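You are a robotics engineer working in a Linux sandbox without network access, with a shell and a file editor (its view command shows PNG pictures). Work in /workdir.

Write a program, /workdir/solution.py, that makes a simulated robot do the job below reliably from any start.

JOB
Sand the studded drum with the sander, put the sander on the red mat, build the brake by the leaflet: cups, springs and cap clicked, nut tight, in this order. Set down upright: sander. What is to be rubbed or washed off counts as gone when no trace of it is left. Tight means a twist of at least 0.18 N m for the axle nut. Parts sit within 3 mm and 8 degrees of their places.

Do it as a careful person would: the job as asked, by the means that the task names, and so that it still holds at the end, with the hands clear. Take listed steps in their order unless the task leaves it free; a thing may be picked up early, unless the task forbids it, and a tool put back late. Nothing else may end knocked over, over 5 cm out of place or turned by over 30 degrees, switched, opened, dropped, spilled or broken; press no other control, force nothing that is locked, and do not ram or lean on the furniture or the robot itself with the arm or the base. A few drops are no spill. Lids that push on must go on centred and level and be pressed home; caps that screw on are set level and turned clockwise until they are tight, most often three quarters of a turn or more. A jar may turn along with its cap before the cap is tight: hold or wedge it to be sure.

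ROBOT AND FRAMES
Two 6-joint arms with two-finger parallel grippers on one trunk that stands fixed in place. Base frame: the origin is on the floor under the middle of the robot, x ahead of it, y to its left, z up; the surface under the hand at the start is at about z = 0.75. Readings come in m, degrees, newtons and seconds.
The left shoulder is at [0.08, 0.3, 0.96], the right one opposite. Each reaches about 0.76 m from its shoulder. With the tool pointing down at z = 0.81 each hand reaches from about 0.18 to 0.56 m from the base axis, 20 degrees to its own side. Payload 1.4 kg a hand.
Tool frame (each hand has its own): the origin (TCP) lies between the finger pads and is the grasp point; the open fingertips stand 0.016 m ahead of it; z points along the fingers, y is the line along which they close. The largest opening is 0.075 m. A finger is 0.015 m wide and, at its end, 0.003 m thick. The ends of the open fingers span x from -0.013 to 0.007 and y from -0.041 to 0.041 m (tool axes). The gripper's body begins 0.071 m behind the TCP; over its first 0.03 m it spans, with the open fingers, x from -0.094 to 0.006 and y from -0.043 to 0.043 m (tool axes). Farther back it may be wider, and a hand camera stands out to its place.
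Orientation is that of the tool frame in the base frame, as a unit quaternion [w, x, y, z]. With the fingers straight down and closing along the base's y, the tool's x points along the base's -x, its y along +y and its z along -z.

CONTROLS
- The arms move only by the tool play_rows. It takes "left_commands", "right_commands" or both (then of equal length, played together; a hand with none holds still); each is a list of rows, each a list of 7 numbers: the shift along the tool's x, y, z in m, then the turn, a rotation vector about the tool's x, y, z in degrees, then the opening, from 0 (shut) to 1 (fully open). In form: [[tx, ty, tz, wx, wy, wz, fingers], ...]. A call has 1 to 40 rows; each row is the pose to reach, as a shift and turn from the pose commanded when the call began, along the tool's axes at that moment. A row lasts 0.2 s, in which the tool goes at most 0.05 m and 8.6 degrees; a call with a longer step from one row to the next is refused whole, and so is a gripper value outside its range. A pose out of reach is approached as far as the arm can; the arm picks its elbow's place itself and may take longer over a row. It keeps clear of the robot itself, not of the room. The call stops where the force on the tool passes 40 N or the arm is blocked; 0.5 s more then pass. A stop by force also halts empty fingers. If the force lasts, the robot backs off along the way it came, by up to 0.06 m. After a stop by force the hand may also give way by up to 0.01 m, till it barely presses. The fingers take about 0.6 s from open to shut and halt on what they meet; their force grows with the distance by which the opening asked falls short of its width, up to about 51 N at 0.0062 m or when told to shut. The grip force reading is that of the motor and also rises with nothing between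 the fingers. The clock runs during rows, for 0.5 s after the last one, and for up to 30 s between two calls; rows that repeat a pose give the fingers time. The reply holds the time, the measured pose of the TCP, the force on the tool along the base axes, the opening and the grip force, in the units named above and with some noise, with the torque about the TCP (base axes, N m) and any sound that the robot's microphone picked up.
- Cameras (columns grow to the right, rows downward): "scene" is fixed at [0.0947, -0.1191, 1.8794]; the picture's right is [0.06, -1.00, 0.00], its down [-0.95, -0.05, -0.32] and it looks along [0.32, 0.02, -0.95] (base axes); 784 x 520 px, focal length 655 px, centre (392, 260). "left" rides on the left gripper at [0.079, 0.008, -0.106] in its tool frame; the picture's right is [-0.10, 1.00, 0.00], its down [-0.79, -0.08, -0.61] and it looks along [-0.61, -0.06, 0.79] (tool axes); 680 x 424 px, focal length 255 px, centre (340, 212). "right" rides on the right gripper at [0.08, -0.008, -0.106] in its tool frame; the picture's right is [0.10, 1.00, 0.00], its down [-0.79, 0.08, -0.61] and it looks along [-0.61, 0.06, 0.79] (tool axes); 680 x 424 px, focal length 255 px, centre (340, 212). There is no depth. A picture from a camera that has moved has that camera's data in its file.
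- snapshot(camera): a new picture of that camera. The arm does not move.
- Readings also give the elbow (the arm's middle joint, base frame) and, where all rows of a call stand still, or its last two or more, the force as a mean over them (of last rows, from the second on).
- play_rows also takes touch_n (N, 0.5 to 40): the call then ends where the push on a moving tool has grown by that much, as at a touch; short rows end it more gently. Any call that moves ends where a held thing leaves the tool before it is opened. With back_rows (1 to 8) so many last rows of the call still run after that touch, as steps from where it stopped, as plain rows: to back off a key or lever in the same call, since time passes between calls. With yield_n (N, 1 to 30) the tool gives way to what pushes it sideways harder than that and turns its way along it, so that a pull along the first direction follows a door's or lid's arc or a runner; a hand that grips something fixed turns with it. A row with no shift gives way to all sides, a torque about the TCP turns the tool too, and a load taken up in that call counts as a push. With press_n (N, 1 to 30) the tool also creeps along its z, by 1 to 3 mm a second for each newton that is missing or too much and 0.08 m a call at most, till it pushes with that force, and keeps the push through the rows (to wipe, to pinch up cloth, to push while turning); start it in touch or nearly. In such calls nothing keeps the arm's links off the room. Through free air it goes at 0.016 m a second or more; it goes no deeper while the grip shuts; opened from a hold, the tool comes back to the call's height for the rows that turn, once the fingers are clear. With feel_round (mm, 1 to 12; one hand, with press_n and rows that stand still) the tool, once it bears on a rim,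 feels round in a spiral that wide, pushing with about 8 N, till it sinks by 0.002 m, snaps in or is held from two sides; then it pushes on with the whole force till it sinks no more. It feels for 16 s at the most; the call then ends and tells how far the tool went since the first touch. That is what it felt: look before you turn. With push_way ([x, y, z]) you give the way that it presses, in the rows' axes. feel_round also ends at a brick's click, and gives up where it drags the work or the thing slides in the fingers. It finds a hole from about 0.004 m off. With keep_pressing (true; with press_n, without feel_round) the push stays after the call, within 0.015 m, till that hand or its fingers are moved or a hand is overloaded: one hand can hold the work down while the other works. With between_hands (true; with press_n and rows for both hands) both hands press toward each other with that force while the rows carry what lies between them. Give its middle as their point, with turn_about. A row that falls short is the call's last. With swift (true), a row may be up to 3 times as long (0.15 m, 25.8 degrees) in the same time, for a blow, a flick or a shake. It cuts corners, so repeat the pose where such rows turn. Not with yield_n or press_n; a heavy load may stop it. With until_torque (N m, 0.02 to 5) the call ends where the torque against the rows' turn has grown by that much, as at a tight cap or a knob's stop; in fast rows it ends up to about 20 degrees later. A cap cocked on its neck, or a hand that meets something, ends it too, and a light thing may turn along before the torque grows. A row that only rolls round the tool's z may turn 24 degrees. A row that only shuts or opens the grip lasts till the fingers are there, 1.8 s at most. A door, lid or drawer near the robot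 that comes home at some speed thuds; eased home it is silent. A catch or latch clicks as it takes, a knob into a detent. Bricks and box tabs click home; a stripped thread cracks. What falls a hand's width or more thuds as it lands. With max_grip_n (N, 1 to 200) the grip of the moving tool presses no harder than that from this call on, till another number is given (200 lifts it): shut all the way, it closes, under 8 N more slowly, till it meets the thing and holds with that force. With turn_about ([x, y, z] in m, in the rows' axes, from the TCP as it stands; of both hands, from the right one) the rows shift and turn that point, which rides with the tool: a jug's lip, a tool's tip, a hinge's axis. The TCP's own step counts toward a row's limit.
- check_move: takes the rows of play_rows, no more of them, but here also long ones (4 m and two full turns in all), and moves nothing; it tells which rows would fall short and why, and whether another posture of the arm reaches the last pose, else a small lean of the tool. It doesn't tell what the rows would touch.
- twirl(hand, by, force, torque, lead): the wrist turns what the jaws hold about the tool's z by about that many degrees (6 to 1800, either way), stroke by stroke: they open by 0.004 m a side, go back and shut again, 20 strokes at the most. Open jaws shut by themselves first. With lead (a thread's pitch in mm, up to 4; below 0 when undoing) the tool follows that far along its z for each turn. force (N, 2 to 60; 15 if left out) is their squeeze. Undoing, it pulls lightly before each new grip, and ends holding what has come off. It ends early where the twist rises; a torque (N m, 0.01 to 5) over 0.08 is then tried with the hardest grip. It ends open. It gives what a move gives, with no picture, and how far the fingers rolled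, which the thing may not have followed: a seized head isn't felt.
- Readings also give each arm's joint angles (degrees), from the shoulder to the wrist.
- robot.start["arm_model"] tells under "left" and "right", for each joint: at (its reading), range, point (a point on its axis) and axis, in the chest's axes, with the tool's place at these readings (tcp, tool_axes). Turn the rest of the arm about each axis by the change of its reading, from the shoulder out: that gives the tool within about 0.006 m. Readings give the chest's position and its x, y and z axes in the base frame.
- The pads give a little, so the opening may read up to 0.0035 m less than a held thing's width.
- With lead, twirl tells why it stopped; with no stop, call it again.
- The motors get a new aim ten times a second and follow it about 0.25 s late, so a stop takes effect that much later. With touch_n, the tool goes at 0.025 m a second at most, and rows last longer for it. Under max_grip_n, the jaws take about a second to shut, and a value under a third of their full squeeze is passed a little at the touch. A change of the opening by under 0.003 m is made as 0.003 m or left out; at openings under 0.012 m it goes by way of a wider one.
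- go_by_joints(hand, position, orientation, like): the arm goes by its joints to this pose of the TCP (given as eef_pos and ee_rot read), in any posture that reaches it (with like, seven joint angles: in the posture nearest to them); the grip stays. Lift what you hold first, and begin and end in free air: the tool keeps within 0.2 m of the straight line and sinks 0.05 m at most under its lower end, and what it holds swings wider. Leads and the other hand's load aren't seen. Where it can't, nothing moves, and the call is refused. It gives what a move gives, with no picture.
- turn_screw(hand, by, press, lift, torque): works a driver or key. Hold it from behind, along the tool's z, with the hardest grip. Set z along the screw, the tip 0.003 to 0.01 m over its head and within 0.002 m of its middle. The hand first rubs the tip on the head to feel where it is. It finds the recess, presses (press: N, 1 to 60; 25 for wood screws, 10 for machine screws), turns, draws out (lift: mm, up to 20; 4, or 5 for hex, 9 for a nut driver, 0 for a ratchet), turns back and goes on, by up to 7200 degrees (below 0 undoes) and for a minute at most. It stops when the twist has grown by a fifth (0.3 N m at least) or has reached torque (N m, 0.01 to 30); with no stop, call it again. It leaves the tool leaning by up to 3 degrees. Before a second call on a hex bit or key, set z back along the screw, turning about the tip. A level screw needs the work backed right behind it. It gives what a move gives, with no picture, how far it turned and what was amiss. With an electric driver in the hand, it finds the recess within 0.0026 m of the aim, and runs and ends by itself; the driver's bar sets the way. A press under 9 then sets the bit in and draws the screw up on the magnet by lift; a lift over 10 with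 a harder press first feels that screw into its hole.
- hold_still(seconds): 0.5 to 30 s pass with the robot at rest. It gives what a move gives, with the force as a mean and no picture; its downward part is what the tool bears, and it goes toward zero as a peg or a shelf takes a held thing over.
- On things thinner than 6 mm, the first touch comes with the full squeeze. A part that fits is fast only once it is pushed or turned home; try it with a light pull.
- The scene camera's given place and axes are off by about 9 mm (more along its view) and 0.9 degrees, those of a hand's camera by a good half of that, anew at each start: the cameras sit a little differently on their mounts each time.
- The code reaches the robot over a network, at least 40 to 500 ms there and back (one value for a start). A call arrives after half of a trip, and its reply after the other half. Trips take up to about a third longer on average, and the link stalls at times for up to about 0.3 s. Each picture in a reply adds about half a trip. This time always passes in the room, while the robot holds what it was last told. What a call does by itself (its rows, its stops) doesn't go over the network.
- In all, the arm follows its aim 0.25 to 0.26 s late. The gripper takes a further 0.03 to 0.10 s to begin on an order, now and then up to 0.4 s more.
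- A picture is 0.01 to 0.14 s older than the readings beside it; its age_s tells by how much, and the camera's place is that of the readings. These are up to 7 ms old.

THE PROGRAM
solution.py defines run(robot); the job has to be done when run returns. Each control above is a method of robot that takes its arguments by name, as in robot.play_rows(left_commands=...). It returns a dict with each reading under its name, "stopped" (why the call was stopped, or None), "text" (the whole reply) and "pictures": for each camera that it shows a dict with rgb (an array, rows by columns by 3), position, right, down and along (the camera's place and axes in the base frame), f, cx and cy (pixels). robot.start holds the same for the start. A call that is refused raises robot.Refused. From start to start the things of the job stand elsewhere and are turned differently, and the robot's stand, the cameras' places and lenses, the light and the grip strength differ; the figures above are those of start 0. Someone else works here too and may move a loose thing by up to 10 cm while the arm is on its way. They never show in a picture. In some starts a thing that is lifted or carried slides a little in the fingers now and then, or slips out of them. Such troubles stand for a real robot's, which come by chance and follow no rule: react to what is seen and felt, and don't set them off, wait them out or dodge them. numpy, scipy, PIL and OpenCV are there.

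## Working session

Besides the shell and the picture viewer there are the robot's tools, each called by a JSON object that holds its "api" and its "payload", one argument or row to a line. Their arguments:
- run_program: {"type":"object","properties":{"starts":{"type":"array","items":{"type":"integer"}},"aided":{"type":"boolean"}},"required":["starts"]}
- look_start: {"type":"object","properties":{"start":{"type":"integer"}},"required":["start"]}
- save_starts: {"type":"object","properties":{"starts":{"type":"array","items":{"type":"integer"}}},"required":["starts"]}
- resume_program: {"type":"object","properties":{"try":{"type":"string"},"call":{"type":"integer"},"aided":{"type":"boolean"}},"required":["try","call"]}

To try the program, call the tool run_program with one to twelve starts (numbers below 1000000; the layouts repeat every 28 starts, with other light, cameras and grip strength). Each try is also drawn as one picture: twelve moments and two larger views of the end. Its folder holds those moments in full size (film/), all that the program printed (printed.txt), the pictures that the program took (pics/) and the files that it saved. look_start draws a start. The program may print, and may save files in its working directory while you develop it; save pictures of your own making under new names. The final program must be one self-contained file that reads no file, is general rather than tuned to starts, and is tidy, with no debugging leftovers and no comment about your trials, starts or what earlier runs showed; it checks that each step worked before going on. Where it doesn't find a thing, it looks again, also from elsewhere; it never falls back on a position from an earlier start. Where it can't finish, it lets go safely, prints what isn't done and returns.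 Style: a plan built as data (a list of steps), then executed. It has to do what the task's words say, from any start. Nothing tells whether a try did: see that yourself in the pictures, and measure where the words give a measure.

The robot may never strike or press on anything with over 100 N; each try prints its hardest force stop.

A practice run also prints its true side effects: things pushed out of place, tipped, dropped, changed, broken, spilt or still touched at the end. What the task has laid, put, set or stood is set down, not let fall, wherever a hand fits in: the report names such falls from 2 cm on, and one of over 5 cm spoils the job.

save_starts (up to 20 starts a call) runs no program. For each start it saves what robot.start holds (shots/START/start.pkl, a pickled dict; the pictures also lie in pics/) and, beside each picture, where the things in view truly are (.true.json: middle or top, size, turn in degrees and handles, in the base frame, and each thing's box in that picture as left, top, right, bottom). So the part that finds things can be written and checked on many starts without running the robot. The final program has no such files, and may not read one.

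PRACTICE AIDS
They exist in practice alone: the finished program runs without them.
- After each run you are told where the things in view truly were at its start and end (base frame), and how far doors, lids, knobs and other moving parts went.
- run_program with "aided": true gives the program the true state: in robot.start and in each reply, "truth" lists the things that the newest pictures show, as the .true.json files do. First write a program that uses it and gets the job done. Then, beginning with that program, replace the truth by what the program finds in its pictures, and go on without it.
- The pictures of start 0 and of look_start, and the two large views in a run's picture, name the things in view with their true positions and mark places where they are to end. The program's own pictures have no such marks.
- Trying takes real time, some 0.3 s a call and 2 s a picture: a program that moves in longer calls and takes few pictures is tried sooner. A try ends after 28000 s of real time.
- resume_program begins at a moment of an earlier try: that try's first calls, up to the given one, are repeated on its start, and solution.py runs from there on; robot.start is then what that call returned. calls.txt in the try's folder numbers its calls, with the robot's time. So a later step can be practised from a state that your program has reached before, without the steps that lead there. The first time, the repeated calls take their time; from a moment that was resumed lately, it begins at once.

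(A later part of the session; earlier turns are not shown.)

```bash
cd /workdir; cat src/c_fit.py src/e_belief.py
```

```text
# ---------------------------------------------------------------------------------------------
# Pictures, and the matching of shapes to the edges in them.
# ---------------------------------------------------------------------------------------------

NO_FACES = np.zeros((0, 3, 3))
COARSE = (5, 3, 2, 1.3, 0.9, 0.7)
FINE = (2, 1.3, 0.9, 0.7)


class Picture:
    """A picture with its lens; `told` is the camera's pose as the robot gives it."""

    def __init__(self, data):
        self.rgb = np.ascontiguousarray(data["rgb"])
        self.smooth = cv2.GaussianBlur(self.rgb.astype(np.float32), (0, 0), 0.6)
        self.focal, self.centre = data["f"], np.array([data["cx"] - 0.5, data["cy"] - 0.5])
        self.size = np.array(self.rgb.shape[1::-1])
        self.told = np.eye(4)
        self.told[:3, :3] = Rotation.from_matrix(np.c_[data["right"], data["down"], data["along"]]).as_matrix()
        self.told[:3, 3] = np.array(data["position"]) * 1000 - BENCH
        self.blind = np.zeros(self.rgb.shape[:2], np.uint8)

    def project(self, points):
        """Pixels of points that are given in the camera's frame."""
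        return points[..., :2] / np.maximum(points[..., 2:], 1.0) * self.focal + self.centre

    def rays(self, pixels):
        flat = (np.asarray(pixels, float) - self.centre) / self.focal
        return np.concatenate([flat, np.ones_like(flat[..., :1])], -1)

    def open_at(self, pixels, margin=3):
        inside = (pixels > margin).all(-1) & (pixels < self.size - 1 - margin).all(-1)
        column, row = np.moveaxis(np.clip(np.round(pixels), 0, self.size - 1).astype(int), -1, 0)
        return inside & (self.blind[row, column] == 0)

    def shows(self, points):
        return (points[..., 2] > 20) & self.open_at(self.project(points))

    def sample(self, pixels, image=None):
        grid = np.asarray(pixels, np.float32)
        return cv2.remap(self.smooth if image is None else image, grid[..., 0], grid[..., 1],
                         cv2.INTER_LINEAR, borderMode=cv2.BORDER_REPLICATE)


def hidden(points, faces, slack=2.0):
    """Which points lie behind one of the triangles; all in the camera's frame."""
    out = np.zeros(len(points), bool)
    if not len(points):
        return out
    spots = points[:, :2] / np.maximum(points[:, 2:], 1)
    corners = (faces[..., :2] / np.maximum(faces[..., 2:], 1)).transpose(1, 0, 2)
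    faces = faces[((np.minimum.reduce(corners) < spots.max(0)) & (np.maximum.reduce(corners) > spots.min(0))).all(1)]
    normal = np.cross(faces[:, 1] - faces[:, 0], faces[:, 2] - faces[:, 0])
    offset = np.einsum("ij,ij->i", normal, faces[:, 0])
    front = offset < -1e-6
    faces, normal, offset = faces[front], normal[front], offset[front]
    rays = unit(points).astype(np.float32)
    walls = unit(np.cross(faces, np.roll(faces, -1, 1))).astype(np.float32)
    i, j = np.nonzero((rays @ walls[:, 0].T <= 1e-7) & (rays @ walls[:, 1].T <= 1e-7) & (rays @ walls[:, 2].T <= 1e-7))
    depth = offset[j] / np.minimum(np.einsum("ij,ij->i", rays[i], normal[j]), -1e-9)
    out[i[depth < np.linalg.norm(points[i], axis=1) - slack]] = True
    return out


class Outline:
    """The edge samples of a shape that a picture shows. pose: the shape in the camera's frame."""

    def __init__(self, picture, shape, pose, others=NO_FACES):
        index = shape.edges(inv(pose)[:3, 3])
        index = index[picture.shows(apply(pose, shape.points[index]))]
        index = index[~hidden(apply(pose, shape.points[index]), apply(pose, shape.faces), 2.5)]
        points = apply(pose, shape.points[index])
        pixels = picture.project(points)
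        along = picture.project(points + 0.1 * shape.tangents[index] @ pose[:3, :3].T) - pixels
        keep = np.linalg.norm(along, axis=1) * points[:, 2] > 0.02 * picture.focal
        along = unit(along)
        across = along[:, ::-1] * [1, -1]
        beside = picture.rays(pixels + np.multiply.outer([-1.5, 1.5], across)) * points[:, 2:]
        keep &= ~hidden(beside.reshape(-1, 3), others).reshape(2, -1).any(0)
        self.picture, self.index = picture, index[keep]
        self.points, self.pixels = shape.points[self.index], pixels[keep]
        self.along, self.across = along[keep], across[keep]
        rays, normals = picture.rays(self.pixels), shape.normals[self.index]
        bright = shape.marks[self.index] == 3
        self.crease = (np.einsum("nkj,nj->nk", normals, rays @ pose[:3, :3]) < 0).all(1) & ~bright
        away = normals.sum(1) * np.where(bright[:, None], [1, 1, 0], 1) @ pose[:3, :3].T
        plane = np.cross(rays, np.c_[self.along, np.zeros(len(rays))])
        outward = np.sign(np.einsum("ij,ij->i", plane, away) * np.einsum("ij,ij->i", plane[:, :2], self.across))
        cues = shape.cues[self.index]
        self.cues = np.where(bright[:, None], PALE + cues / 2, cues) * outward[:, None]
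        self.swell = outward * ~self.crease

    def contrast(self, change):
        """How much each change of colour across a sample looks like that sample's edge."""
        signed = np.maximum(np.einsum("nsc,nc->ns", change, self.cues), 0)
        plain = np.abs(change.mean(2))
        tint = np.linalg.norm(change - change.mean(2, keepdims=True), axis=2)
        return np.where(self.crease[:, None], 0.35 * plain + 0.7 * tint, signed + 0.1 * plain)

    def search(self, reach):
        """Finds the picture's edges within reach across each sample."""
        steps = np.arange(-reach - 1.0, reach + 1.01, 0.5)
        self.offsets = self.strengths = np.zeros((0, 1))
        if len(self.index):
            line = self.pixels[:, None] + steps[:, None] * self.across[:, None]
            profile = sum(self.picture.sample(line + k * self.along[:, None]) for k in (-1.2, 0, 1.2)) / 3
            slope = self.contrast((profile[:, :-2] - profile[:, 2:]) * 120 / (profile.mean((1, 2), keepdims=True) + 20))
            before, peak, after = slope[:, :-2], slope[:, 1:-1], slope[:, 2:]
            crest = (peak > before) & (peak >= after) & (peak > 2)
            self.offsets = steps[2:-2] + 0.25 * (before - after) / np.minimum(before - 2 * peak + after, -1e-6) * crest
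            self.strengths = crest * peak / (peak + 8) * 2 * peak / (slope.max(1, keepdims=True) + peak + 1e-6)
        return self

    def gaps(self, pose, points=None):
        moved = self.picture.project(apply(pose, self.points if points is None else points))
        return np.einsum("ij,ij->i", moved - self.pixels, self.across)

    def targets(self, gaps, spread):
        """For each sample the offset that it is drawn to, and how much it counts."""
        belief = self.strengths * np.exp(-0.5 * ((self.offsets - gaps[:, None]) / spread) ** 2)
        total = belief.sum(1)
        return (belief * self.offsets).sum(1) / (total + 1e-12), total / (total + 0.15)

    def slopes(self, pose):
        """The change of each gap with a small step of the shape in its own frame, and with blur."""
        seen = apply(pose, self.points)
        pull = np.c_[self.across, -np.einsum("ij,ij->i", self.across, seen[:, :2]) / seen[:, 2]]
        pull = pull * self.picture.focal / seen[:, 2:] @ pose[:3, :3]
        return np.c_[pull, np.radians(np.cross(self.points, pull)), self.swell]

    def slide(self, reach, stride=2.0):
        """The shift in pixels at which the whole outline fits best, and how well."""
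        if not len(self.index):
            return np.zeros(2), 0.0
        steps = np.arange(-reach, reach + 0.1, stride)
        shifts = np.stack(np.meshgrid(steps, steps), -1).reshape(-1, 2)
        image = cv2.GaussianBlur(self.picture.smooth, (0, 0), stride * 0.5)
        at = self.pixels[:, None] + shifts
        inner, outer = (self.picture.sample(at + k * stride * self.across[:, None], image) for k in (-1, 1))
        slope = self.contrast((inner - outer) * 120 / ((inner + outer).mean(2, keepdims=True) / 2 + 20))
        scores = np.where(self.picture.open_at(at), slope / (slope + 15), 0.15).mean(0)
        return shifts[scores.argmax()], float(scores.max())


# ---------------------------------------------------------------------------------------------
# Belief: one Gaussian over the arms' errors and the things' poses, sharpened by every picture.
# A frame is a function of the unknowns; it gives a pose and that pose's motion for each unknown.
# ---------------------------------------------------------------------------------------------


class Belief:
    def __init__(self):
        self.mean, self.cov, self.blocks = np.zeros(0), np.zeros((0, 0)), {}

    def reset(self, key, sigma, mean=0.0):
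        """Forgets a block of unknowns, or makes a new one."""
        if key not in self.blocks:
            self.blocks[key] = slice(len(self.mean), len(self.mean) + len(sigma))
            self.mean, self.cov = np.pad(self.mean, (0, len(sigma))), np.pad(self.cov, (0, len(sigma)))
        self.fade(key, np.zeros(len(sigma)), sigma)
        self.mean[self.blocks[key]] = mean

    def fade(self, key, kept, sigma):
        """Keeps a share of each unknown of a block and adds fresh doubt."""
        block = self.blocks[key]
        self.mean[block] *= kept
        self.cov[block] *= np.reshape(kept, (-1, 1))
        self.cov[:, block] *= kept
        self.cov[block, block] += np.diag(np.square(sigma))

    def stepped(self, x, key, outer, pose, pivot):
        """The frame at a pose within an outer one, moved by a block's step along and about a pivot's axes."""
        block, (parent, motion) = self.blocks[key], outer
        motion = motion.copy()
        motion[:, block] += adjoint(parent @ pivot @ shift(*x[block][:3]))
        return parent @ pivot @ step_pose(x[block]) @ inv(pivot) @ pose, motion

    def fit(self, picture, camera, sights, hiders=NO_FACES, spreads=COARSE, start=None):
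        """The belief as it would be after laying the sights on the picture."""
        x = (self.mean if start is None else start).copy()
        size = 7 * len(sights)
        doubt = np.diag(np.concatenate([sight.doubt for sight in sights]) ** 2)
        extra = np.zeros(size)
        for spread in spreads:
            poses, chain = self.relative(x, camera, sights)
            faces = [apply(pose, sight.shape.faces) for sight, pose in zip(sights, poses)]
            fixed = apply(inv(camera(self.mean)[0]), hiders)
            outlines = [Outline(picture, sight.shape, pose, np.concatenate([fixed] + faces[:k] + faces[k + 1:]))
                        .search(2 * spread + 1) for k, (sight, pose) in enumerate(zip(sights, poses))]
            prior = chain @ self.cov @ chain.T + doubt
            origin = chain @ (x - self.mean)
            all_slopes = [outline.slopes(pose) for outline, pose in zip(outlines, poses)]
            for _ in range(4):
                steps = chain @ (x - self.mean) + extra
                weight, pull, scores = np.zeros((size, size)), np.zeros(size), []
                for k, (outline, slopes) in enumerate(zip(outlines, all_slopes)):
                    block = slice(7 * k, 7 * k + 7)
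                    gaps = slopes @ (steps - origin)[block]
                    targets, weights = outline.targets(gaps, spread)
                    scores.append(weights.sum() / max(len(gaps), 1))
                    weights = weights / (1 + spread) ** 2 * 2
                    weight[block, block] = slopes.T @ (slopes * weights[:, None])
                    pull[block] = slopes.T @ (weights * (targets - gaps))
                gain = np.linalg.inv(np.eye(size) + weight @ prior)
                drive = gain @ (pull + weight @ steps)
                x, extra = self.mean + self.cov @ chain.T @ drive, doubt @ drive
        linked = self.cov @ chain.T
        cov = self.cov - linked @ gain @ weight @ linked.T
        return Fit(x, (cov + cov.T) / 2, scores, [len(outline.index) for outline in outlines],
                   float(np.sqrt(drive @ prior @ drive)))

    @staticmethod
    def relative(x, camera, sights):
        eye, eye_motion = camera(x)
        poses, chain = [], np.zeros((len(sights), 7, len(x)))
        for k, sight in enumerate(sights):
            pose, motion = sight.frame(x)
            poses.append(inv(eye) @ pose)
            chain[k, :6] = adjoint(inv(pose)) @ (motion - eye_motion)
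        return poses, chain.reshape(-1, len(x))

    def accept(self, fit):
        self.mean, self.cov = fit.mean, fit.cov


@dataclass
class Fit:
    mean: np.ndarray
    cov: np.ndarray
    scores: list      # for each sight, the share of its edge samples that met an edge
    counts: list      # for each sight, the number of its edge samples in view
    surprise: float   # how far the unknowns moved, in standard deviations


@dataclass
class Sight:
    """A shape that rides on a frame."""
    shape: Shape
    frame: object

    @property
    def doubt(self):
        """The error of the model itself, as a step and as a swell of the outline in pixels."""
        reach = np.ptp(self.shape.points, axis=0).max() / 2
        return np.r_[[0.12] * 3, [np.degrees(0.12 / reach)] * 3, 0.25]


class Thing:
    """A thing of some kind; it stands on the bench or rides on a holder (a hand or another thing)."""

    def __init__(self, belief, kind, pose, sigma):
        self.belief, self.kind = belief, kind
        self.put(pose, sigma)

    def put(self, pose, sigma, holder=None, pivot=None):
        """Starts afresh from a pose within the holder, with doubts along and about a pivot's axes."""
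        self.base, self.holder = pose, holder
        self.pivot = shift(*apply(pose, self.kind.middle)) if pivot is None else pivot
        self.belief.reset(self, sigma)

    def loosen(self, sigma):
        self.belief.fade(self, np.ones(6), sigma)

    def frame(self, x):
        outer = self.holder.frame(x) if self.holder else (np.eye(4), np.zeros((6, len(x))))
        return self.belief.stepped(x, self, outer, self.base, self.pivot)

    @property
    def pose(self):
        return self.frame(self.belief.mean)[0]

    @property
    def sight(self):
        return Sight(self.kind.shape, self.frame)
```

```bash
cd /workdir; cat src/f_parts.py src/d_kin.py
```

```text
# ---------------------------------------------------------------------------------------------
# The things of the job. The plate's x points from the anchor pins to the cylinder's pocket.
# ---------------------------------------------------------------------------------------------

DECK, COLLAR_TOP, SHOULDER_TOP, SPINDLE_TOP = 45.3, 70.5, 137.9, 156.4
ANCHOR, HOLD_DOWN, SPRING_HOLE, POCKET = (-55.2, 16.1), (0.1, 56.45), (37.0, 43.3), 56.0
ANCHOR_TOP, HOLD_DOWN_TOP, SHOE_WEB, DRUM_FOOT = 66.4, 68.7, 59.3, 41.5

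PLATE_SHAPE = joined(
    lathe([(0, 36.3, 0), (100.45, 36.3, 1), (100.45, 45.3, 1), (97.55, 45.3, 3), (97.55, 38.2, 0), (71.8, 38.2, 0),
           (71.8, DECK, 0), (0, DECK, 0)], OLIVE, 96, 3),
    lathe([(0, DECK, 0), (14, DECK, 1), (14, COLLAR_TOP, 1), (9.93, COLLAR_TOP, 0), (9.93, SHOULDER_TOP - 1, 1),
           (8.93, SHOULDER_TOP, 1), (6.6, SHOULDER_TOP, 0), (6.6, SPINDLE_TOP - 1.5, 1), (5.1, SPINDLE_TOP, 1),
           (0, SPINDLE_TOP, 0)], GREY),
    *(pin(4.92, DECK, ANCHOR_TOP, 2, GREY).placed(shift(ANCHOR[0], s * ANCHOR[1])) for s in (1, -1)),
    *(pin(2.24, DECK, HOLD_DOWN_TOP, 1, GREY).placed(shift(HOLD_DOWN[0], s * HOLD_DOWN[1])) for s in (1, -1)),
    unmatched(prism(box(-75, 75, -75, 75), 0, 11, RED)))

CYLINDER_BOOT = lathe([(0, 13.1, 0), (9.45, 13.1, 0), (9.45, 16.55, 1), (6.95, 18.95, 1), (0, 18.95, 0)], BLACK)
CYLINDER_SHAPE = joined(
    joined(lathe([(0, -13.1, 0), (9.8, -13.1, 2), (10.85, -12.1, 1), (10.85, 12.1, 1), (9.8, 13.1, 2), (0, 13.1, 0)], STEEL),
           CYLINDER_BOOT, CYLINDER_BOOT.placed(rx(180))).placed(shift(z=16) @ ry(90)),
    prism(box(-11.75, 11.75, -9.6, 9.6), 0, 10.1, STEEL, marks=(1, 2)))

# The right shoe about the plate's axis, with z = 0 in the middle of its web; the left one is the same turned over.
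SHOE_SHAPE = joined(
    prism(np.r_[arc(66, 207.3, 333.7, 24), [(64.1, -20.3), (48.5, -20.3)], arc(45.3, 324.5, 215, 16),
                arc(10.4, 23.4, 203.9, 5, (-55, -15.7))], -1.4, 1.4, BLACK, [ring(5.37, 20, (-55, -15.7))], (1, 1), 1.5),
    prism(np.r_[arc(68.5, 207.3, 333.7, 24), arc(66, 333.7, 207.3, 24)], -14, 14, BLACK, marks=(1, 1)),
    prism(np.r_[arc(71.9, 211.8, 329.5, 24), arc(68.5, 329.5, 211.8, 24)], -13.5, 13.5, CREAM, marks=(1, 3))
).placed(shift(-0.07, -0.88) @ rz(-0.49))

CUP_SHAPE = lathe([(2.75, 0, 0), (8.5, 0, 0), (8.5, 1.8, 1), (6.3, 1.8, 0), (6.3, 10.2, 0), (8.5, 10.2, 0), (8.5, 12, 3),
                   (2.75, 12, 3), (2.75, 0, 0)], BRASS, 48, 1.5)

# The spring about its coil's middle, hooks down.
SPRING_HOOK = rod((24, 0, 0.2), (42.6, 0, -5.05), 1.3, RED) + rod((42.6, 0, -5.05), (43.3, 0, -13), 1.3, RED)
SPRING_SHAPE = joined(lathe([(0, -24, 0), (5.1, -24, 1), (5.1, 24, 1), (0, 24, 0)], RED).placed(ry(90)),
                      SPRING_HOOK, SPRING_HOOK.placed(rz(180)))

BEARING_SHAPE = lathe([(10.1, 0, 0), (21, 0, 0), (21, 12, 3), (18.45, 12, 3), (18.45, 11.4, 0), (13.15, 11.4, 0),
                       (13.15, 12, 3), (10.1, 12, 3), (10.1, 0, 0)], STEEL)
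SPACER_SHAPE = lathe([(10.3, 0, 0), (13.35, 0, 1), (13.35, 44, 2), (10.3, 44, 3), (10.3, 0, 0)], BLACK)
WASHER_SHAPE = lathe([(7.4, 0, 0), (16, 0, 0), (16, 3, 3), (7.4, 3, 3), (7.4, 0, 0)], STEEL)
NUT_SHAPE = prism(ring(12.6, 6), 0, 12, BRASS, [ring(7.2, 24)], (1, 3), 1.5)
CAP_SHAPE = lathe([(0, 0, 0), (29.5, 0, 0), (29.5, 7.3, 3), (24.85, 7.3, 0), (24.85, 25.4, 3), (20.5, 30, 1), (0, 30, 0)], STEEL)

CONE = np.array([(74.85, 45.1), (48.5, 66.8)])
STUD, STUD_WIDTH, STUD_ANGLES = 38.05, 9.2, (45, 135, 225, 315)
DRUM_SHAPE = joined(
    unmatched(lathe([(0, 0, 0), (94, 0, 0), (94, 12, 0), (89, 44, 0), (*CONE[0], 0), (*CONE[1], 0), (0, 60, 0)], STEEL)),
    lathe([(*CONE[1], 0), (47.5, 66, 0), (27.8, 66, 0), (27.8, 95, 1), (26.8, 96, 2), (21.15, 96, 2), (21.15, 85.1, 0),
           (14.7, 85.1, 2), (14.7, 60, 0), (0, 60, 0)], STEEL),
    *(pin(STUD_WIDTH / 2, 66, 87.4, 0.3, GOLD).placed(rz(angle) @ shift(STUD)) for angle in STUD_ANGLES))
RUST_SHAPE = lathe([(CONE[0, 0] + 0.5, CONE[0, 1], 0), (*CONE[0], 2), (*CONE[1], 2), (CONE[1, 0] - 0.5, CONE[1, 1], 0)], RUST, 96, 3)

SANDER_SHAPE = (prism(box(-30, 30, -16, 16), 0, 15.1, BLACK, marks=(1, 1))
                + prism(box(-28.5, 28.5, -14, 14), 15.1, 36, YELLOW, marks=(2, 1)))
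MAT_SHAPE = prism(box(-48, 48, -36, 36), 0, 5, RED, marks=(1, 1), spacing=3)


RACK_SHAPE = joined(prism(box(-45, 45, -16, 16), 0, 10.7, CREAM),
                    *(prism(box(x - 2, x + 2, -16, 16), 10.7, 14, CREAM, marks=(0, 2)) for x in (-38, -22, 22, 38)))
STAND_SHAPE = prism(box(-22, 22, -20, 20), 0, 3, CREAM) + prism(box(-22, 22, -10, 10), 3, 12, CREAM, marks=(0, 2))



# ---------------------------------------------------------------------------------------------
# The arms' kinematics. Joints: base, shoulder, elbow, wrist pitch, wrist swing, roll.
# ---------------------------------------------------------------------------------------------

SIDES = {"left": 1, "right": -1}
UPPER_ARM, FOREARM, FOREARM_BEND, WRIST = 264.0, 252.3, 13.78, 74.0
TCP_FROM_WRIST = np.array([44.0, 0.0, 166.4])
LINK_MASSES = {1: (1.2, (0, 0, 132)), 2: (0.8, (0, 0, 130)), 3: (0.4, (-20, 0, 50)), 4: (0.4, (0, 0, 20)),
               5: (0.7, (10, 0, 80))}


def shoulder(side):
    return np.array([60.0, 300.0 * SIDES[side], 210.0])


def link_poses(side, joints):
    """The poses of the six links, each with its origin on its joint's axis, and of the tool."""
    s, joints = SIDES[side], np.moveaxis(joints, -1, 0)
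    steps = (shift(*shoulder(side)) @ rz(-s * joints[0]), shift(20) @ ry(joints[1]),
             shift(z=UPPER_ARM) @ ry(joints[2] - FOREARM_BEND), shift(z=FOREARM) @ ry(joints[3] + FOREARM_BEND),
             shift(z=WRIST) @ rx(s * (90 - joints[4])), rz(-s * joints[5]), shift(*TCP_FROM_WRIST))
    return list(itertools.accumulate(steps, np.matmul))


def forward(side, joints):
    return link_poses(side, joints)[-1]


def inverse(side, pose):
    """The joint angles for one or many poses of the tool, elbow up; NaN where the arm is too short."""
    s = SIDES[side]
    x, y, z = np.moveaxis(pose[..., :3, 3] - pose[..., :3, :3] @ TCP_FROM_WRIST - shoulder(side), -1, 0)
    base = angle_of(x, y)
    local = rz(-base) @ pose
    pitch = angle_of(local[..., 2, 2], local[..., 0, 2]) % 360
    local = ry(-pitch) @ local
    swing = angle_of(local[..., 2, 2], -local[..., 1, 2])
    local = rx(-swing) @ local
    roll = angle_of(local[..., 0, 0], local[..., 1, 0])
    out = np.hypot(x, y) - 20 - WRIST * np.sin(np.radians(pitch))
    up = z - WRIST * np.cos(np.radians(pitch))
    cosine = (out ** 2 + up ** 2 - UPPER_ARM ** 2 - FOREARM ** 2) / (2 * UPPER_ARM * FOREARM)
    bend = np.arccos(np.where(np.abs(cosine) <= 1, cosine, np.nan))
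    upper = angle_of(up, out) - angle_of(UPPER_ARM + FOREARM * cosine, FOREARM * np.sin(bend))
    elbow = np.degrees(bend) + FOREARM_BEND
    return np.stack([-s * base, upper, elbow, pitch - upper - elbow, 90 - s * swing, -s * roll], -1)


def screws(side, links):
    """Columns: the motion, in the base's axes, for one degree of each joint."""
    s = SIDES[side]
    axes = np.array([link[:3, k] * sign for link, k, sign in zip(links, (2, 1, 1, 1, 0, 2), (-s, 1, 1, 1, -s, -s))])
    return np.c_[np.radians(np.cross([link[:3, 3] for link in links[:6]], axes)), axes].T


def joint_torques(side, joints, force, point, torque=(0.0, 0.0, 0.0)):
    """What a force (N) at a point of the tool and a torque (N m) come to at the joints."""
    moment = np.cross(point, force) / 1000 + torque
    return screws(side, link_poses(side, joints)).T @ np.r_[np.degrees(force) / 1000, moment]


def weight_torques(side, joints):
    links = link_poses(side, joints)
    motions, torques = screws(side, links), np.zeros(6)
    for k, (mass, centre) in LINK_MASSES.items():
        force = -9.81 * mass * UP
        torques[:k + 1] += motions[:, :k + 1].T @ np.r_[np.degrees(force), np.cross(apply(links[k], centre), force)] / 1000
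    return torques
```

```bash
cd /workdir; cat src/g_hand.py src/h_room.py
```

```text
# ---------------------------------------------------------------------------------------------
# A hand: where it truly is, and how its soft, sticky joints are brought to a pose.
# ---------------------------------------------------------------------------------------------

FULL_OPENING = 75.0
JOINT_RANGE = np.array([[-140, -80, 24, -84, 8, -114], [165, 112, 170, 84, 172, 114]])
USUAL_TORQUES = np.array([0, 9, 5, 0.7, 0, 0])
PLAY = 0.18
ERROR_SIGMA = np.array([[1.0, 0.8, 0.8, 1.5, 1.8, 2.2],       # of the joints' zeros
                        [0.0, 0.03, 0.04, 0.15, 0.15, 0.2],   # of their bend under 1 N m
                        [0.04, 0.03, 0.02, 0.02, 0.04, 0.04]])  # of their backlash
ERROR_MEAN = np.array([[0.0] * 6, [0.0, 0.045, 0.03, 0.6, 0.7, 0.3], [0.16, 0.04, 0.0, 0.0, 0.07, 0.06]])
WOBBLE = np.array([0.05, 0.04, 0.05, 0.12, 0.12, 0.12])

# z; x of the edge on the camera's side and of the far edge; y of the inner and the outer face
FINGER_SECTIONS = [(-49, 6.3, -67.1, 3.1, 23.4), (-39, 6.3, -56.2, 2.6, 19.3), (-27, 6.3, -44.4, 2.0, 14.3),
                   (-15, 6.3, -33.5, 1.5, 9.0), (-3, 6.2, -23.1, 0.95, 6.0), (7, 6.2, -14.6, 0.5, 4.5),
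                   (14, 6.2, -8.6, 0.2, 3.2), (16, 5.5, -6.2, 0.3, 2.9), (17, 4.2, -4.1, 0.6, 2.3)]
FINGERS = {s: loft([[(x, s * y, z) for x, y in [(far, inner), (near, inner), (near, outer), (far, outer)][::s]]
                    for z, near, far, inner, outer in FINGER_SECTIONS], BLACK, ends=(0, 1)) for s in (1, -1)}
PALM = (prism(box(-95, 8, -66, 66), -84, -49, BLACK) + prism(box(-85, -10, -34, 34), -250, -84, BLACK)).faces
STALK = (prism(box(0, 70, -10, 10), -126, -102, BLACK) + prism(box(62, 104, -32, 32), -134, -92, BLACK)).faces
BEAM = prism(ring(48, 6), -0.15, 1.15, BLACK).faces


def read_pose(reply, side):
    pose = shift(*np.array(reply[f"{side}_eef_pos"]) * 1000 - BENCH)
    pose[:3, :3] = Rotation.from_quat(np.roll(reply[f"{side}_ee_rot"], -1)).as_matrix()
    return pose


class Gripper:
    """Where a hand, its fingers and its camera truly are, given the readings."""

    def __init__(self, belief, side, start):
        self.belief, self.side = belief, side
        self.mount = inv(read_pose(start, side)) @ Picture(start["pictures"][side]).told
        self.joints = np.delete(start[f"{side}_joint angles"], 2)
        self.slack = np.zeros(6)
        belief.reset((side, "errors"), ERROR_SIGMA.ravel(), ERROR_MEAN.ravel())
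        belief.reset((side, "wobble"), WOBBLE)
        belief.reset((side, "foot"), [4.0, 3.0, 2.0, 0.3, 0.5, 0.0])
        belief.reset((side, "mount"), [4.5, 3.5, 4.5, 0.3, 0.3, 0.3])
        belief.reset((side, "jaws"), [0.2])
        self.opening = FULL_OPENING
        self.weight, self.bears = 0.0, np.zeros(3)   # of the load, and where on the tool it hangs
        self.push = np.zeros(3)                      # the force that the tool is to put on what it touches
        self.read(start)

    def read(self, reply, way=()):
        """Takes in a reply; way: joint angles that the arm has passed since the last one."""
        joints = inverse(self.side, read_pose(reply, self.side))
        told = np.delete(reply[f"{self.side}_joint angles"], 2)
        if not np.abs(joints - told).max() < 0.5:
            joints = told
        steps = np.diff([self.joints, *way, joints], axis=0)
        for step in steps:
            self.slack = np.clip(self.slack + step / PLAY, -1, 1)
        kept = np.exp(-np.abs(steps).sum(0) / 12)
        self.belief.fade((self.side, "wobble"), kept, WOBBLE * np.sqrt(1 - kept ** 2))
        opening = reply[f"{self.side}_opening"] * 1000
        if opening != self.opening:
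            self.belief.reset((self.side, "jaws"), [0.1 if opening > FULL_OPENING - 0.5 else 0.4 if opening else 3.0])
        self.joints, self.opening = joints, opening
        self.force = np.array(reply[f"{self.side}_ft_force"])
        self.torque = np.array(reply[f"{self.side}_wrist_torque"])
        self.terms = self.error_terms(joints, self.slack)

    def burden(self, joints):
        """The torques on the joints from the load and from the push."""
        point = apply(forward(self.side, joints), self.bears)
        return joint_torques(self.side, joints, -self.weight * UP - self.push, point)

    def error_terms(self, joints, slack):
        torques = weight_torques(self.side, joints) + self.burden(joints) - USUAL_TORQUES
        return np.hstack([np.eye(6), np.diag(torques), -np.diag(slack)])

    def error(self, x):
        blocks = self.belief.blocks
        return self.terms @ x[blocks[self.side, "errors"]] + x[blocks[self.side, "wobble"]]

    def frame(self, x):
        links = link_poses(self.side, self.joints + self.error(x))
        motion, turns = np.zeros((6, len(x))), screws(self.side, links)
        motion[:, self.belief.blocks[self.side, "errors"]] = turns @ self.terms
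        motion[:, self.belief.blocks[self.side, "wobble"]] = turns
        motion[:, self.belief.blocks[self.side, "foot"]] = adjoint(shift(*shoulder(self.side)))
        return self.foot(x) @ links[-1], motion

    def foot(self, x):
        place = shift(*shoulder(self.side))
        return place @ step_pose(x[self.belief.blocks[self.side, "foot"]]) @ inv(place)

    def camera(self, x):
        return self.belief.stepped(x, (self.side, "mount"), self.frame(x), self.mount, shift(*self.mount[:3, 3]))

    def finger(self, sign, x):
        (pose, motion), block = self.frame(x), self.belief.blocks[self.side, "jaws"]
        motion[:3, block] = sign * pose[:3, 1:2] / 2
        return pose @ shift(y=sign * (self.opening + x[block][0]) / 2), motion

    @property
    def pose(self):
        return self.frame(self.belief.mean)[0]

    @property
    def eye(self):
        return self.camera(self.belief.mean)[0]

    @property
    def body(self):
        return apply(self.pose, PALM)

    @property
    def solid(self):
        """All of the hand and the arm that may hide things from another camera."""
        joints = [link[:3, 3] for link in link_poses(self.side, self.joints)[1:5]]
        fingers = [apply(sight.frame(self.belief.mean)[0], sight.shape.faces) for sight in self.sights]
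        arm = [apply(along(*pair), BEAM * [1, 1, np.linalg.norm(pair[1] - pair[0])]) for pair in itertools.pairwise(joints)]
        return np.concatenate([self.body, apply(self.pose, STALK), *fingers, *arm])

    @property
    def sights(self):
        return [Sight(shape, functools.partial(self.finger, sign)) for sign, shape in FINGERS.items()]


ROWS_PER_CALL, ROW_SHIFT, ROW_TURN = 40, 42.0, 7.5
FRICTION = np.array([0.35, 0.9, 0.6, 0.45, 0.45, 0.45])          # how far each joint trails its aim
STIFFNESS = np.array([1.4, 1.4, 1.4, 0.175, 0.175, 0.175])       # N m for each degree that it trails


class Failed(Exception):
    """A step did not work."""


def between(first, second, share):
    """The pose that is a share of the way from one pose to another."""
    return first @ step_pose(share * pose_step(inv(first) @ second))


def row_count(first, second, pace):
    step = pose_step(inv(first) @ second)
    return max(np.linalg.norm(step[:3]) / min(pace, ROW_SHIFT), np.linalg.norm(step[3:]) / ROW_TURN)


class Hand(Gripper):
    stays = False   # where it is, while the other one moves

    def __init__(self, robot, belief, side):
        super().__init__(belief, side, robot.start)
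        self.robot, self.aim, self.jaws, self.synced = robot, self.joints.copy(), FULL_OPENING, False
        self.ahead, self.bias = np.zeros(6), np.zeros(6)
        self.held, self.grasp, self.parked = None, None, False

    def joints_for(self, pose):
        """The readings at which the tool is truly at a pose."""
        joints = inverse(self.side, inv(self.foot(self.belief.mean)) @ pose)
        if np.isnan(joints).any():
            raise Failed(f"the {self.side} arm is too short")
        errors = self.belief.mean[self.belief.blocks[self.side, "errors"]]
        return joints - self.error(self.belief.mean) - (self.error_terms(joints, self.slack) - self.terms) @ errors

    def play(self, aims, jaws=None, **options):
        """Sends joint aims as rows, and tells why the robot stopped, if it did."""
        self.jaws = self.jaws if jaws is None else float(np.clip(jaws, 0, FULL_OPENING))
        rows, stride = [], 3.0 if options.get("swift") else 1.05
        for last, aim in zip([self.aim, *aims], aims):
            count = int(row_count(forward(self.side, last), forward(self.side, aim), ROW_SHIFT) / stride) + 1
            rows += list(np.linspace(last, aim, count + 1)[1:])
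        for first in range(0, len(rows), ROWS_PER_CALL):
            batch = np.clip(rows[first:first + ROWS_PER_CALL], JOINT_RANGE[0] - 4, JOINT_RANGE[1] + 3)
            origin = inv(forward(self.side, self.aim))
            commands = [[*pose_step(origin @ forward(self.side, aim)) / [1e3, 1e3, 1e3, 1, 1, 1], self.jaws / FULL_OPENING]
                        for aim in batch]
            reply = self.robot.play_rows(**{f"{self.side}_commands": np.array(commands).tolist()}, **options)
            way = list(itertools.accumulate(batch, lambda q, aim: np.clip(q, aim - FRICTION, aim + FRICTION),
                                            initial=self.joints))
            self.read(reply, way if not reply["stopped"] and np.abs(batch - self.aim).max() > 4 else ())
            self.aim, self.reply = batch[-1], reply
            trouble = reply["stopped"] or next((reply[key] for key in reply if "out of reach" in key), None)
            if trouble:
                self.aim, self.synced = self.joints.copy(), False
                return trouble
        return None

    def jump(self, aim):
        """Gives the robot a joint aim outright, and tells why it stopped, if it did."""
        pose = forward(self.side, aim)
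        quaternion = np.roll(Rotation.from_matrix(pose[:3, :3]).as_quat(), 1)
        self.reply = self.robot.go_by_joints(hand=self.side, position=((pose[:3, 3] + BENCH) / 1000).tolist(),
                                             orientation=quaternion.tolist(), like=np.insert(aim, 2, 0).tolist())
        self.read(self.reply)
        self.synced = not self.reply["stopped"]
        self.aim = aim if self.synced else self.joints.copy()
        return self.reply["stopped"]

    def sync(self):
        """In free air: the robot's own aim is unknown after a stop."""
        if not self.synced:
            self.jump(self.aim)

    def lead(self, way):
        """Aims that draw the joints along a way: each runs ahead by its friction and by its burden."""
        aims = []
        for last, joints in zip([self.joints, *way], way):
            self.ahead = np.clip(self.ahead + 6 * (joints - last), -FRICTION, FRICTION)
            aims.append(joints + self.ahead + self.bias - self.burden(joints) / STIFFNESS)
        return aims

    def follow(self, way, jaws=None, **options):
        return self.play(self.lead(way), jaws, **options)

    def line(self, goal, pace=ROW_SHIFT, start=None):
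        """The joint readings along a straight line to a pose."""
        start = self.pose if start is None else start
        count = max(1, int(np.ceil(row_count(start, goal, pace))))
        return [self.joints_for(between(start, goal, k / count)) for k in range(1, count + 1)]

    def go(self, goal, pace=ROW_SHIFT, jaws=None, **options):
        return self.follow(self.line(goal, pace), jaws, **options)

    def settle(self, goal, point=(0, 0, 0), tolerance=(1.0, 1.0), tries=6):
        """Brings a point of the tool to where a pose has it, within tolerances sideways and in height."""
        for attempt in range(tries + 1):
            miss = apply(goal, point) - apply(self.pose, point)
            off = np.hypot(*miss[:2]) / tolerance[0], abs(miss[2]) / tolerance[1]
            if max(off) < 1 or attempt == tries:
                return max(off)
            self.play([self.nudge(self.joints_for(goal))])

    def nudge(self, target):
        """The aim that works the joints, which have stuck short of a target, on towards it."""
        error = target - self.joints
        self.ahead = np.clip(np.where(error * self.ahead < 0, 0.4 * self.ahead, self.ahead) + 3 * error, -FRICTION, FRICTION)
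        self.bias += np.where(np.abs(self.ahead) == FRICTION, 0.3 * error.clip(-1, 1), 0)
        return target + self.ahead + self.bias - self.burden(target) / STIFFNESS

    @property
    def points(self):
        """Points all over the hand and the forearm."""
        elbow, wrist, swing = (link[:3, 3] for link in link_poses(self.side, self.joints)[2:5])
        centres = np.r_[apply(self.pose, HAND_BALLS[:, :3]), np.linspace(elbow, wrist, 8), [swing]]
        radii = np.r_[HAND_BALLS[:, 3], [ARM_RADIUS] * 9]
        skin = centres[:, None] + radii[:, None, None] * ALL_ROUND
        return np.r_[skin.reshape(-1, 3), apply(self.pose, finger_points(self.opening))]

    def snapshot(self):
        return Picture(self.robot.snapshot(camera=self.side)["pictures"][self.side])


def tool_pose(position, yaw, pitch, roll=0.0):
    """The fingers point down, then are raised by pitch towards the heading yaw."""
    return shift(*position) @ rz(yaw) @ ry(180 - pitch) @ rz(roll)


# ---------------------------------------------------------------------------------------------
# Room: what stands in the arms' way, and ways round it.
# ---------------------------------------------------------------------------------------------


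def cloud(faces, spacing=3.0):
    """Points all over some triangles."""
    counts = np.ceil(np.linalg.norm(faces - np.roll(faces, 1, 1), axis=2).max(1) / spacing + 1e-6).astype(int)
    points = []
    for n in np.unique(counts):
        shares = np.array([(i, j, n - i - j) for i in range(n + 1) for j in range(n + 1 - i)]) / n
        points.append((shares @ faces[counts == n]).reshape(-1, 3))
    points = np.concatenate(points)
    return points[np.unique(np.round(points / spacing * 1.2).astype(int), axis=0, return_index=True)[1]]


FINGER_CLOUDS = {s: np.r_[cloud(shape.faces[shape.faces[..., 2].min(1) > -4], 2.2), cloud(shape.faces, 7)]
                 for s, shape in FINGERS.items()}
FINGER_CORNERS = np.unique(FINGERS[1].faces.reshape(-1, 3), axis=0)
HAND_BALLS = np.array([(x, y, -86, 15) for x in np.linspace(-81, -7, 6) for y in np.linspace(-30, 30, 5)]
                      + [(x, y, -62, 9) for x in np.linspace(-72, -3, 6) for y in (-25, 25)]
                      + [(-44, y, z, 38) for y, z in ((-12, -115), (12, -115), (0, -140), (0, -166))]
                      + [(x, 0, -114, 14) for x in (10, 30, 50)] + [(84, y, -112, 24) for y in (-8, 8)], float)
ALL_ROUND = unit(cloud(prism(box(-1, 1, -1, 1), -1, 1, GREY).faces, 0.6))
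ARM_RADIUS, WAY_MARGIN = 42.0, 18.0
PLATFORM = np.array([168.0, 132.0])   # x of the front edge and z of the top of the robot's own stand


def finger_points(opening):
    return np.concatenate([points + [0, s * opening / 2, 0] for s, points in FINGER_CLOUDS.items()])


def finger_height(poses, opening):
    """How high the fingers' lowest point is over the bench."""
    up = poses[..., 2, :3].copy()
    up[..., 1] = -np.abs(up[..., 1])
    return (up @ FINGER_CORNERS.T).min(-1) + up[..., 1] * opening / 2 + poses[..., 2, 3]


def way_back(pose):
    """The way back from a pose of the tool: as upright as the jaws allow."""
    closing = pose[..., :3, 1]
    return unit(UP - closing * closing[..., 2:])


def backed(pose, distance):
    moved = pose.copy()
    moved[..., :3, 3] += way_back(pose) * distance
    return moved


def strain(joints):
    """The cost of a posture: near the arm's full stretch, near a joint's end, or far twisted."""
    room = np.minimum(joints - JOINT_RANGE[0], JOINT_RANGE[1] - joints)
    ends = (np.clip(1 - room / [20, 20, 35, 20, 20, 15], 0, 1) ** 2).sum(-1) * 3
    return np.nan_to_num(ends + np.abs(joints[..., 4] - 90) / 90 + np.abs(joints[..., 5]) / 150, nan=np.inf, posinf=np.inf)


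class Room:
    """The obstacles for one hand, as points; load: points of what it holds, in the tool's frame."""

    def __init__(self, hand, points, load=np.zeros((0, 3))):
        self.side, self.load = hand.side, load
        self.unfoot, self.error = inv(hand.foot(hand.belief.mean)), hand.error(hand.belief.mean)
        self.tree = cKDTree(points, balanced_tree=False, compact_nodes=True)

    def gap(self, points, radii=0.0, far=20.0):
        bound = far + np.max(radii)
        distances = self.tree.query(points, eps=0.05, distance_upper_bound=bound)[0]
        return (distances.clip(0, bound) - radii).min(-1, initial=far)

    def joints(self, poses):
        """The joint angles for poses; NaN where the arm cannot take them or the hand meets the robot or the bench."""
        joints = inverse(self.side, self.unfoot @ poses)
        both = np.stack([joints, joints - self.error])
        fits = np.asarray(((both > JOINT_RANGE[0] + 2) & (both < JOINT_RANGE[1] - 2)).all((0, -1)))
        centres, radii = apply(poses[fits], HAND_BALLS[:, :3]), HAND_BALLS[:, 3]
        stand = np.linalg.norm(np.maximum(centres[..., ::2] - PLATFORM, 0), axis=-1)
        foot = np.linalg.norm(np.maximum(centres - shoulder(self.side), [-np.inf, -np.inf, 0]), axis=-1) - 108
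        fits[fits] = (np.minimum.reduce([stand, foot, centres[..., 2] + 8]) - radii).min(-1) > 3
        return np.where(fits[..., None], joints, np.nan)

    def arm_gap(self, poses, joints):
        elbow, wrist, swing = (link[..., :3, 3] for link in link_poses(self.side, joints)[2:5])
        centres = np.concatenate([np.linspace(elbow, wrist, 8), np.linspace(wrist, swing, 3)[1:]])
        return np.minimum(self.gap(np.moveaxis(centres, 0, -2), ARM_RADIUS),
                          self.gap(apply(poses, HAND_BALLS[:, :3]), HAND_BALLS[:, 3]))

    def free(self, poses, opening):
        """The least free space round the arm, the fingers and the load, for each of some poses."""
        joints = self.joints(poses)
        points = apply(poses, np.r_[finger_points(opening)[::3], self.load])
        gaps = np.minimum.reduce([self.arm_gap(poses, np.nan_to_num(joints)), self.gap(points), points[..., 2].min(-1)])
        return np.where(np.isnan(joints).any(-1), -100.0, gaps)

    def bounds(self, poses, opening):
        """What speaks against the tool's being at poses, as far as the arm and the bench go."""
        height = finger_height(poses, opening)
        costs, open_ones = np.full(height.shape, np.inf), (height > -0.6) & (poses[..., 2, 2] < -0.1)
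        costs[open_ones] = strain(self.joints(poses[open_ones])) + np.clip(1 - height[open_ones] / 1.5, 0, None) / 2
        open_ones = costs < np.inf
        costs[open_ones] += np.where(np.isnan(self.joints(backed(poses[open_ones], 25))).any(-1), np.inf, 0)
        return costs

    def crowding(self, pose, opening):
        """What speaks against a pose, and the way to it, for the things around."""
        arm = self.arm_gap(pose, self.joints(pose))
        if arm < 3:
            return np.inf
        fingers = self.gap(apply(np.stack([pose, backed(pose, 10)]), finger_points(opening)), far=6).min()
        return np.inf if fingers < 1.4 else 2 * max(1 - arm / 15, 0) + 2 * max(1 - fingers / 5, 0)

    def raised(self, pose, height, opening=None):
        """The pose at no less than a height, moved aside as far as the arm and, given an opening, the room need."""
        asides = np.r_[[[0, 0]], *(ring(radius, 8) for radius in (15, 35, 60, 100, 140))]
        outward = rz(heading(pose[:3, 3] - shoulder(self.side)))
        poses = np.repeat(pose[None], len(asides), 0)
        poses[:, :3, 3] += apply(outward, np.c_[asides, np.full(len(asides), max(height - pose[2, 3], 0))])
        costs = np.linalg.norm(asides, axis=1) + np.where(np.isnan(self.joints(poses)).any(1), np.inf, 0)
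        near = np.argsort(costs, kind="stable")[:17]
        if opening is not None and costs[near[0]] < np.inf:
            costs[near] -= 4 * self.free(poses[near], opening)
        return poses[near[costs[near].argmin()]] if costs[near[0]] < np.inf else pose

    def clear_of(self, pose, distance):
        """The pose drawn back from a grasp by a distance, or by as much of it as the arm can."""
        poses = np.array([backed(pose, share * distance) for share in (1, 0.85, 0.7, 0.5, 0.3, 0)])
        return poses[np.isnan(self.joints(poses)).any(1).argmin()]

    def stretch(self, first, second):
        """Poses between two, evenly spread in the joints."""
        ends = inverse(self.side, self.unfoot @ np.stack([first, second]))
        if np.isnan(ends).any():
            return second[None]
        count = int(max(row_count(first, second, 20), np.abs(ends[1] - ends[0]).max() / 5)) + 1
        return inv(self.unfoot) @ forward(self.side, np.linspace(*ends, count + 1)[1:])

    def way(self, start, goal, opening):
        """Poses that lead to a goal, as low as the room allows; None if there is no way."""
        ends = np.stack([start, goal])
        spaces = self.free(ends, opening)
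        if spaces[1] < -5:
            return None
        best, least = None, -15.0
        for height in [None, *np.arange(ends[:, 2, 3].min() + 25, 380, 25)]:
            stops = [start, goal] if height is None else [start, *(self.raised(end, height, opening) for end in ends), goal]
            poses = np.concatenate([self.stretch(*pair) for pair in itertools.pairwise(stops)])
            distances = np.linalg.norm(poses[:, None, :3, 3] - ends[:, :3, 3], axis=2)
            needed = np.where(spaces > -100, spaces - 3 + 0.25 * distances, np.where(distances < 30, -100, WAY_MARGIN))
            gaps = self.free(poses, opening)
            spare = (gaps - needed.min(1).clip(None, WAY_MARGIN)).min()
            if spare >= 0:
                return poses
            if spare > least + 1 and gaps.min() > min(spaces.min() - 2, 3):
                best, least = poses, spare
        return best
```

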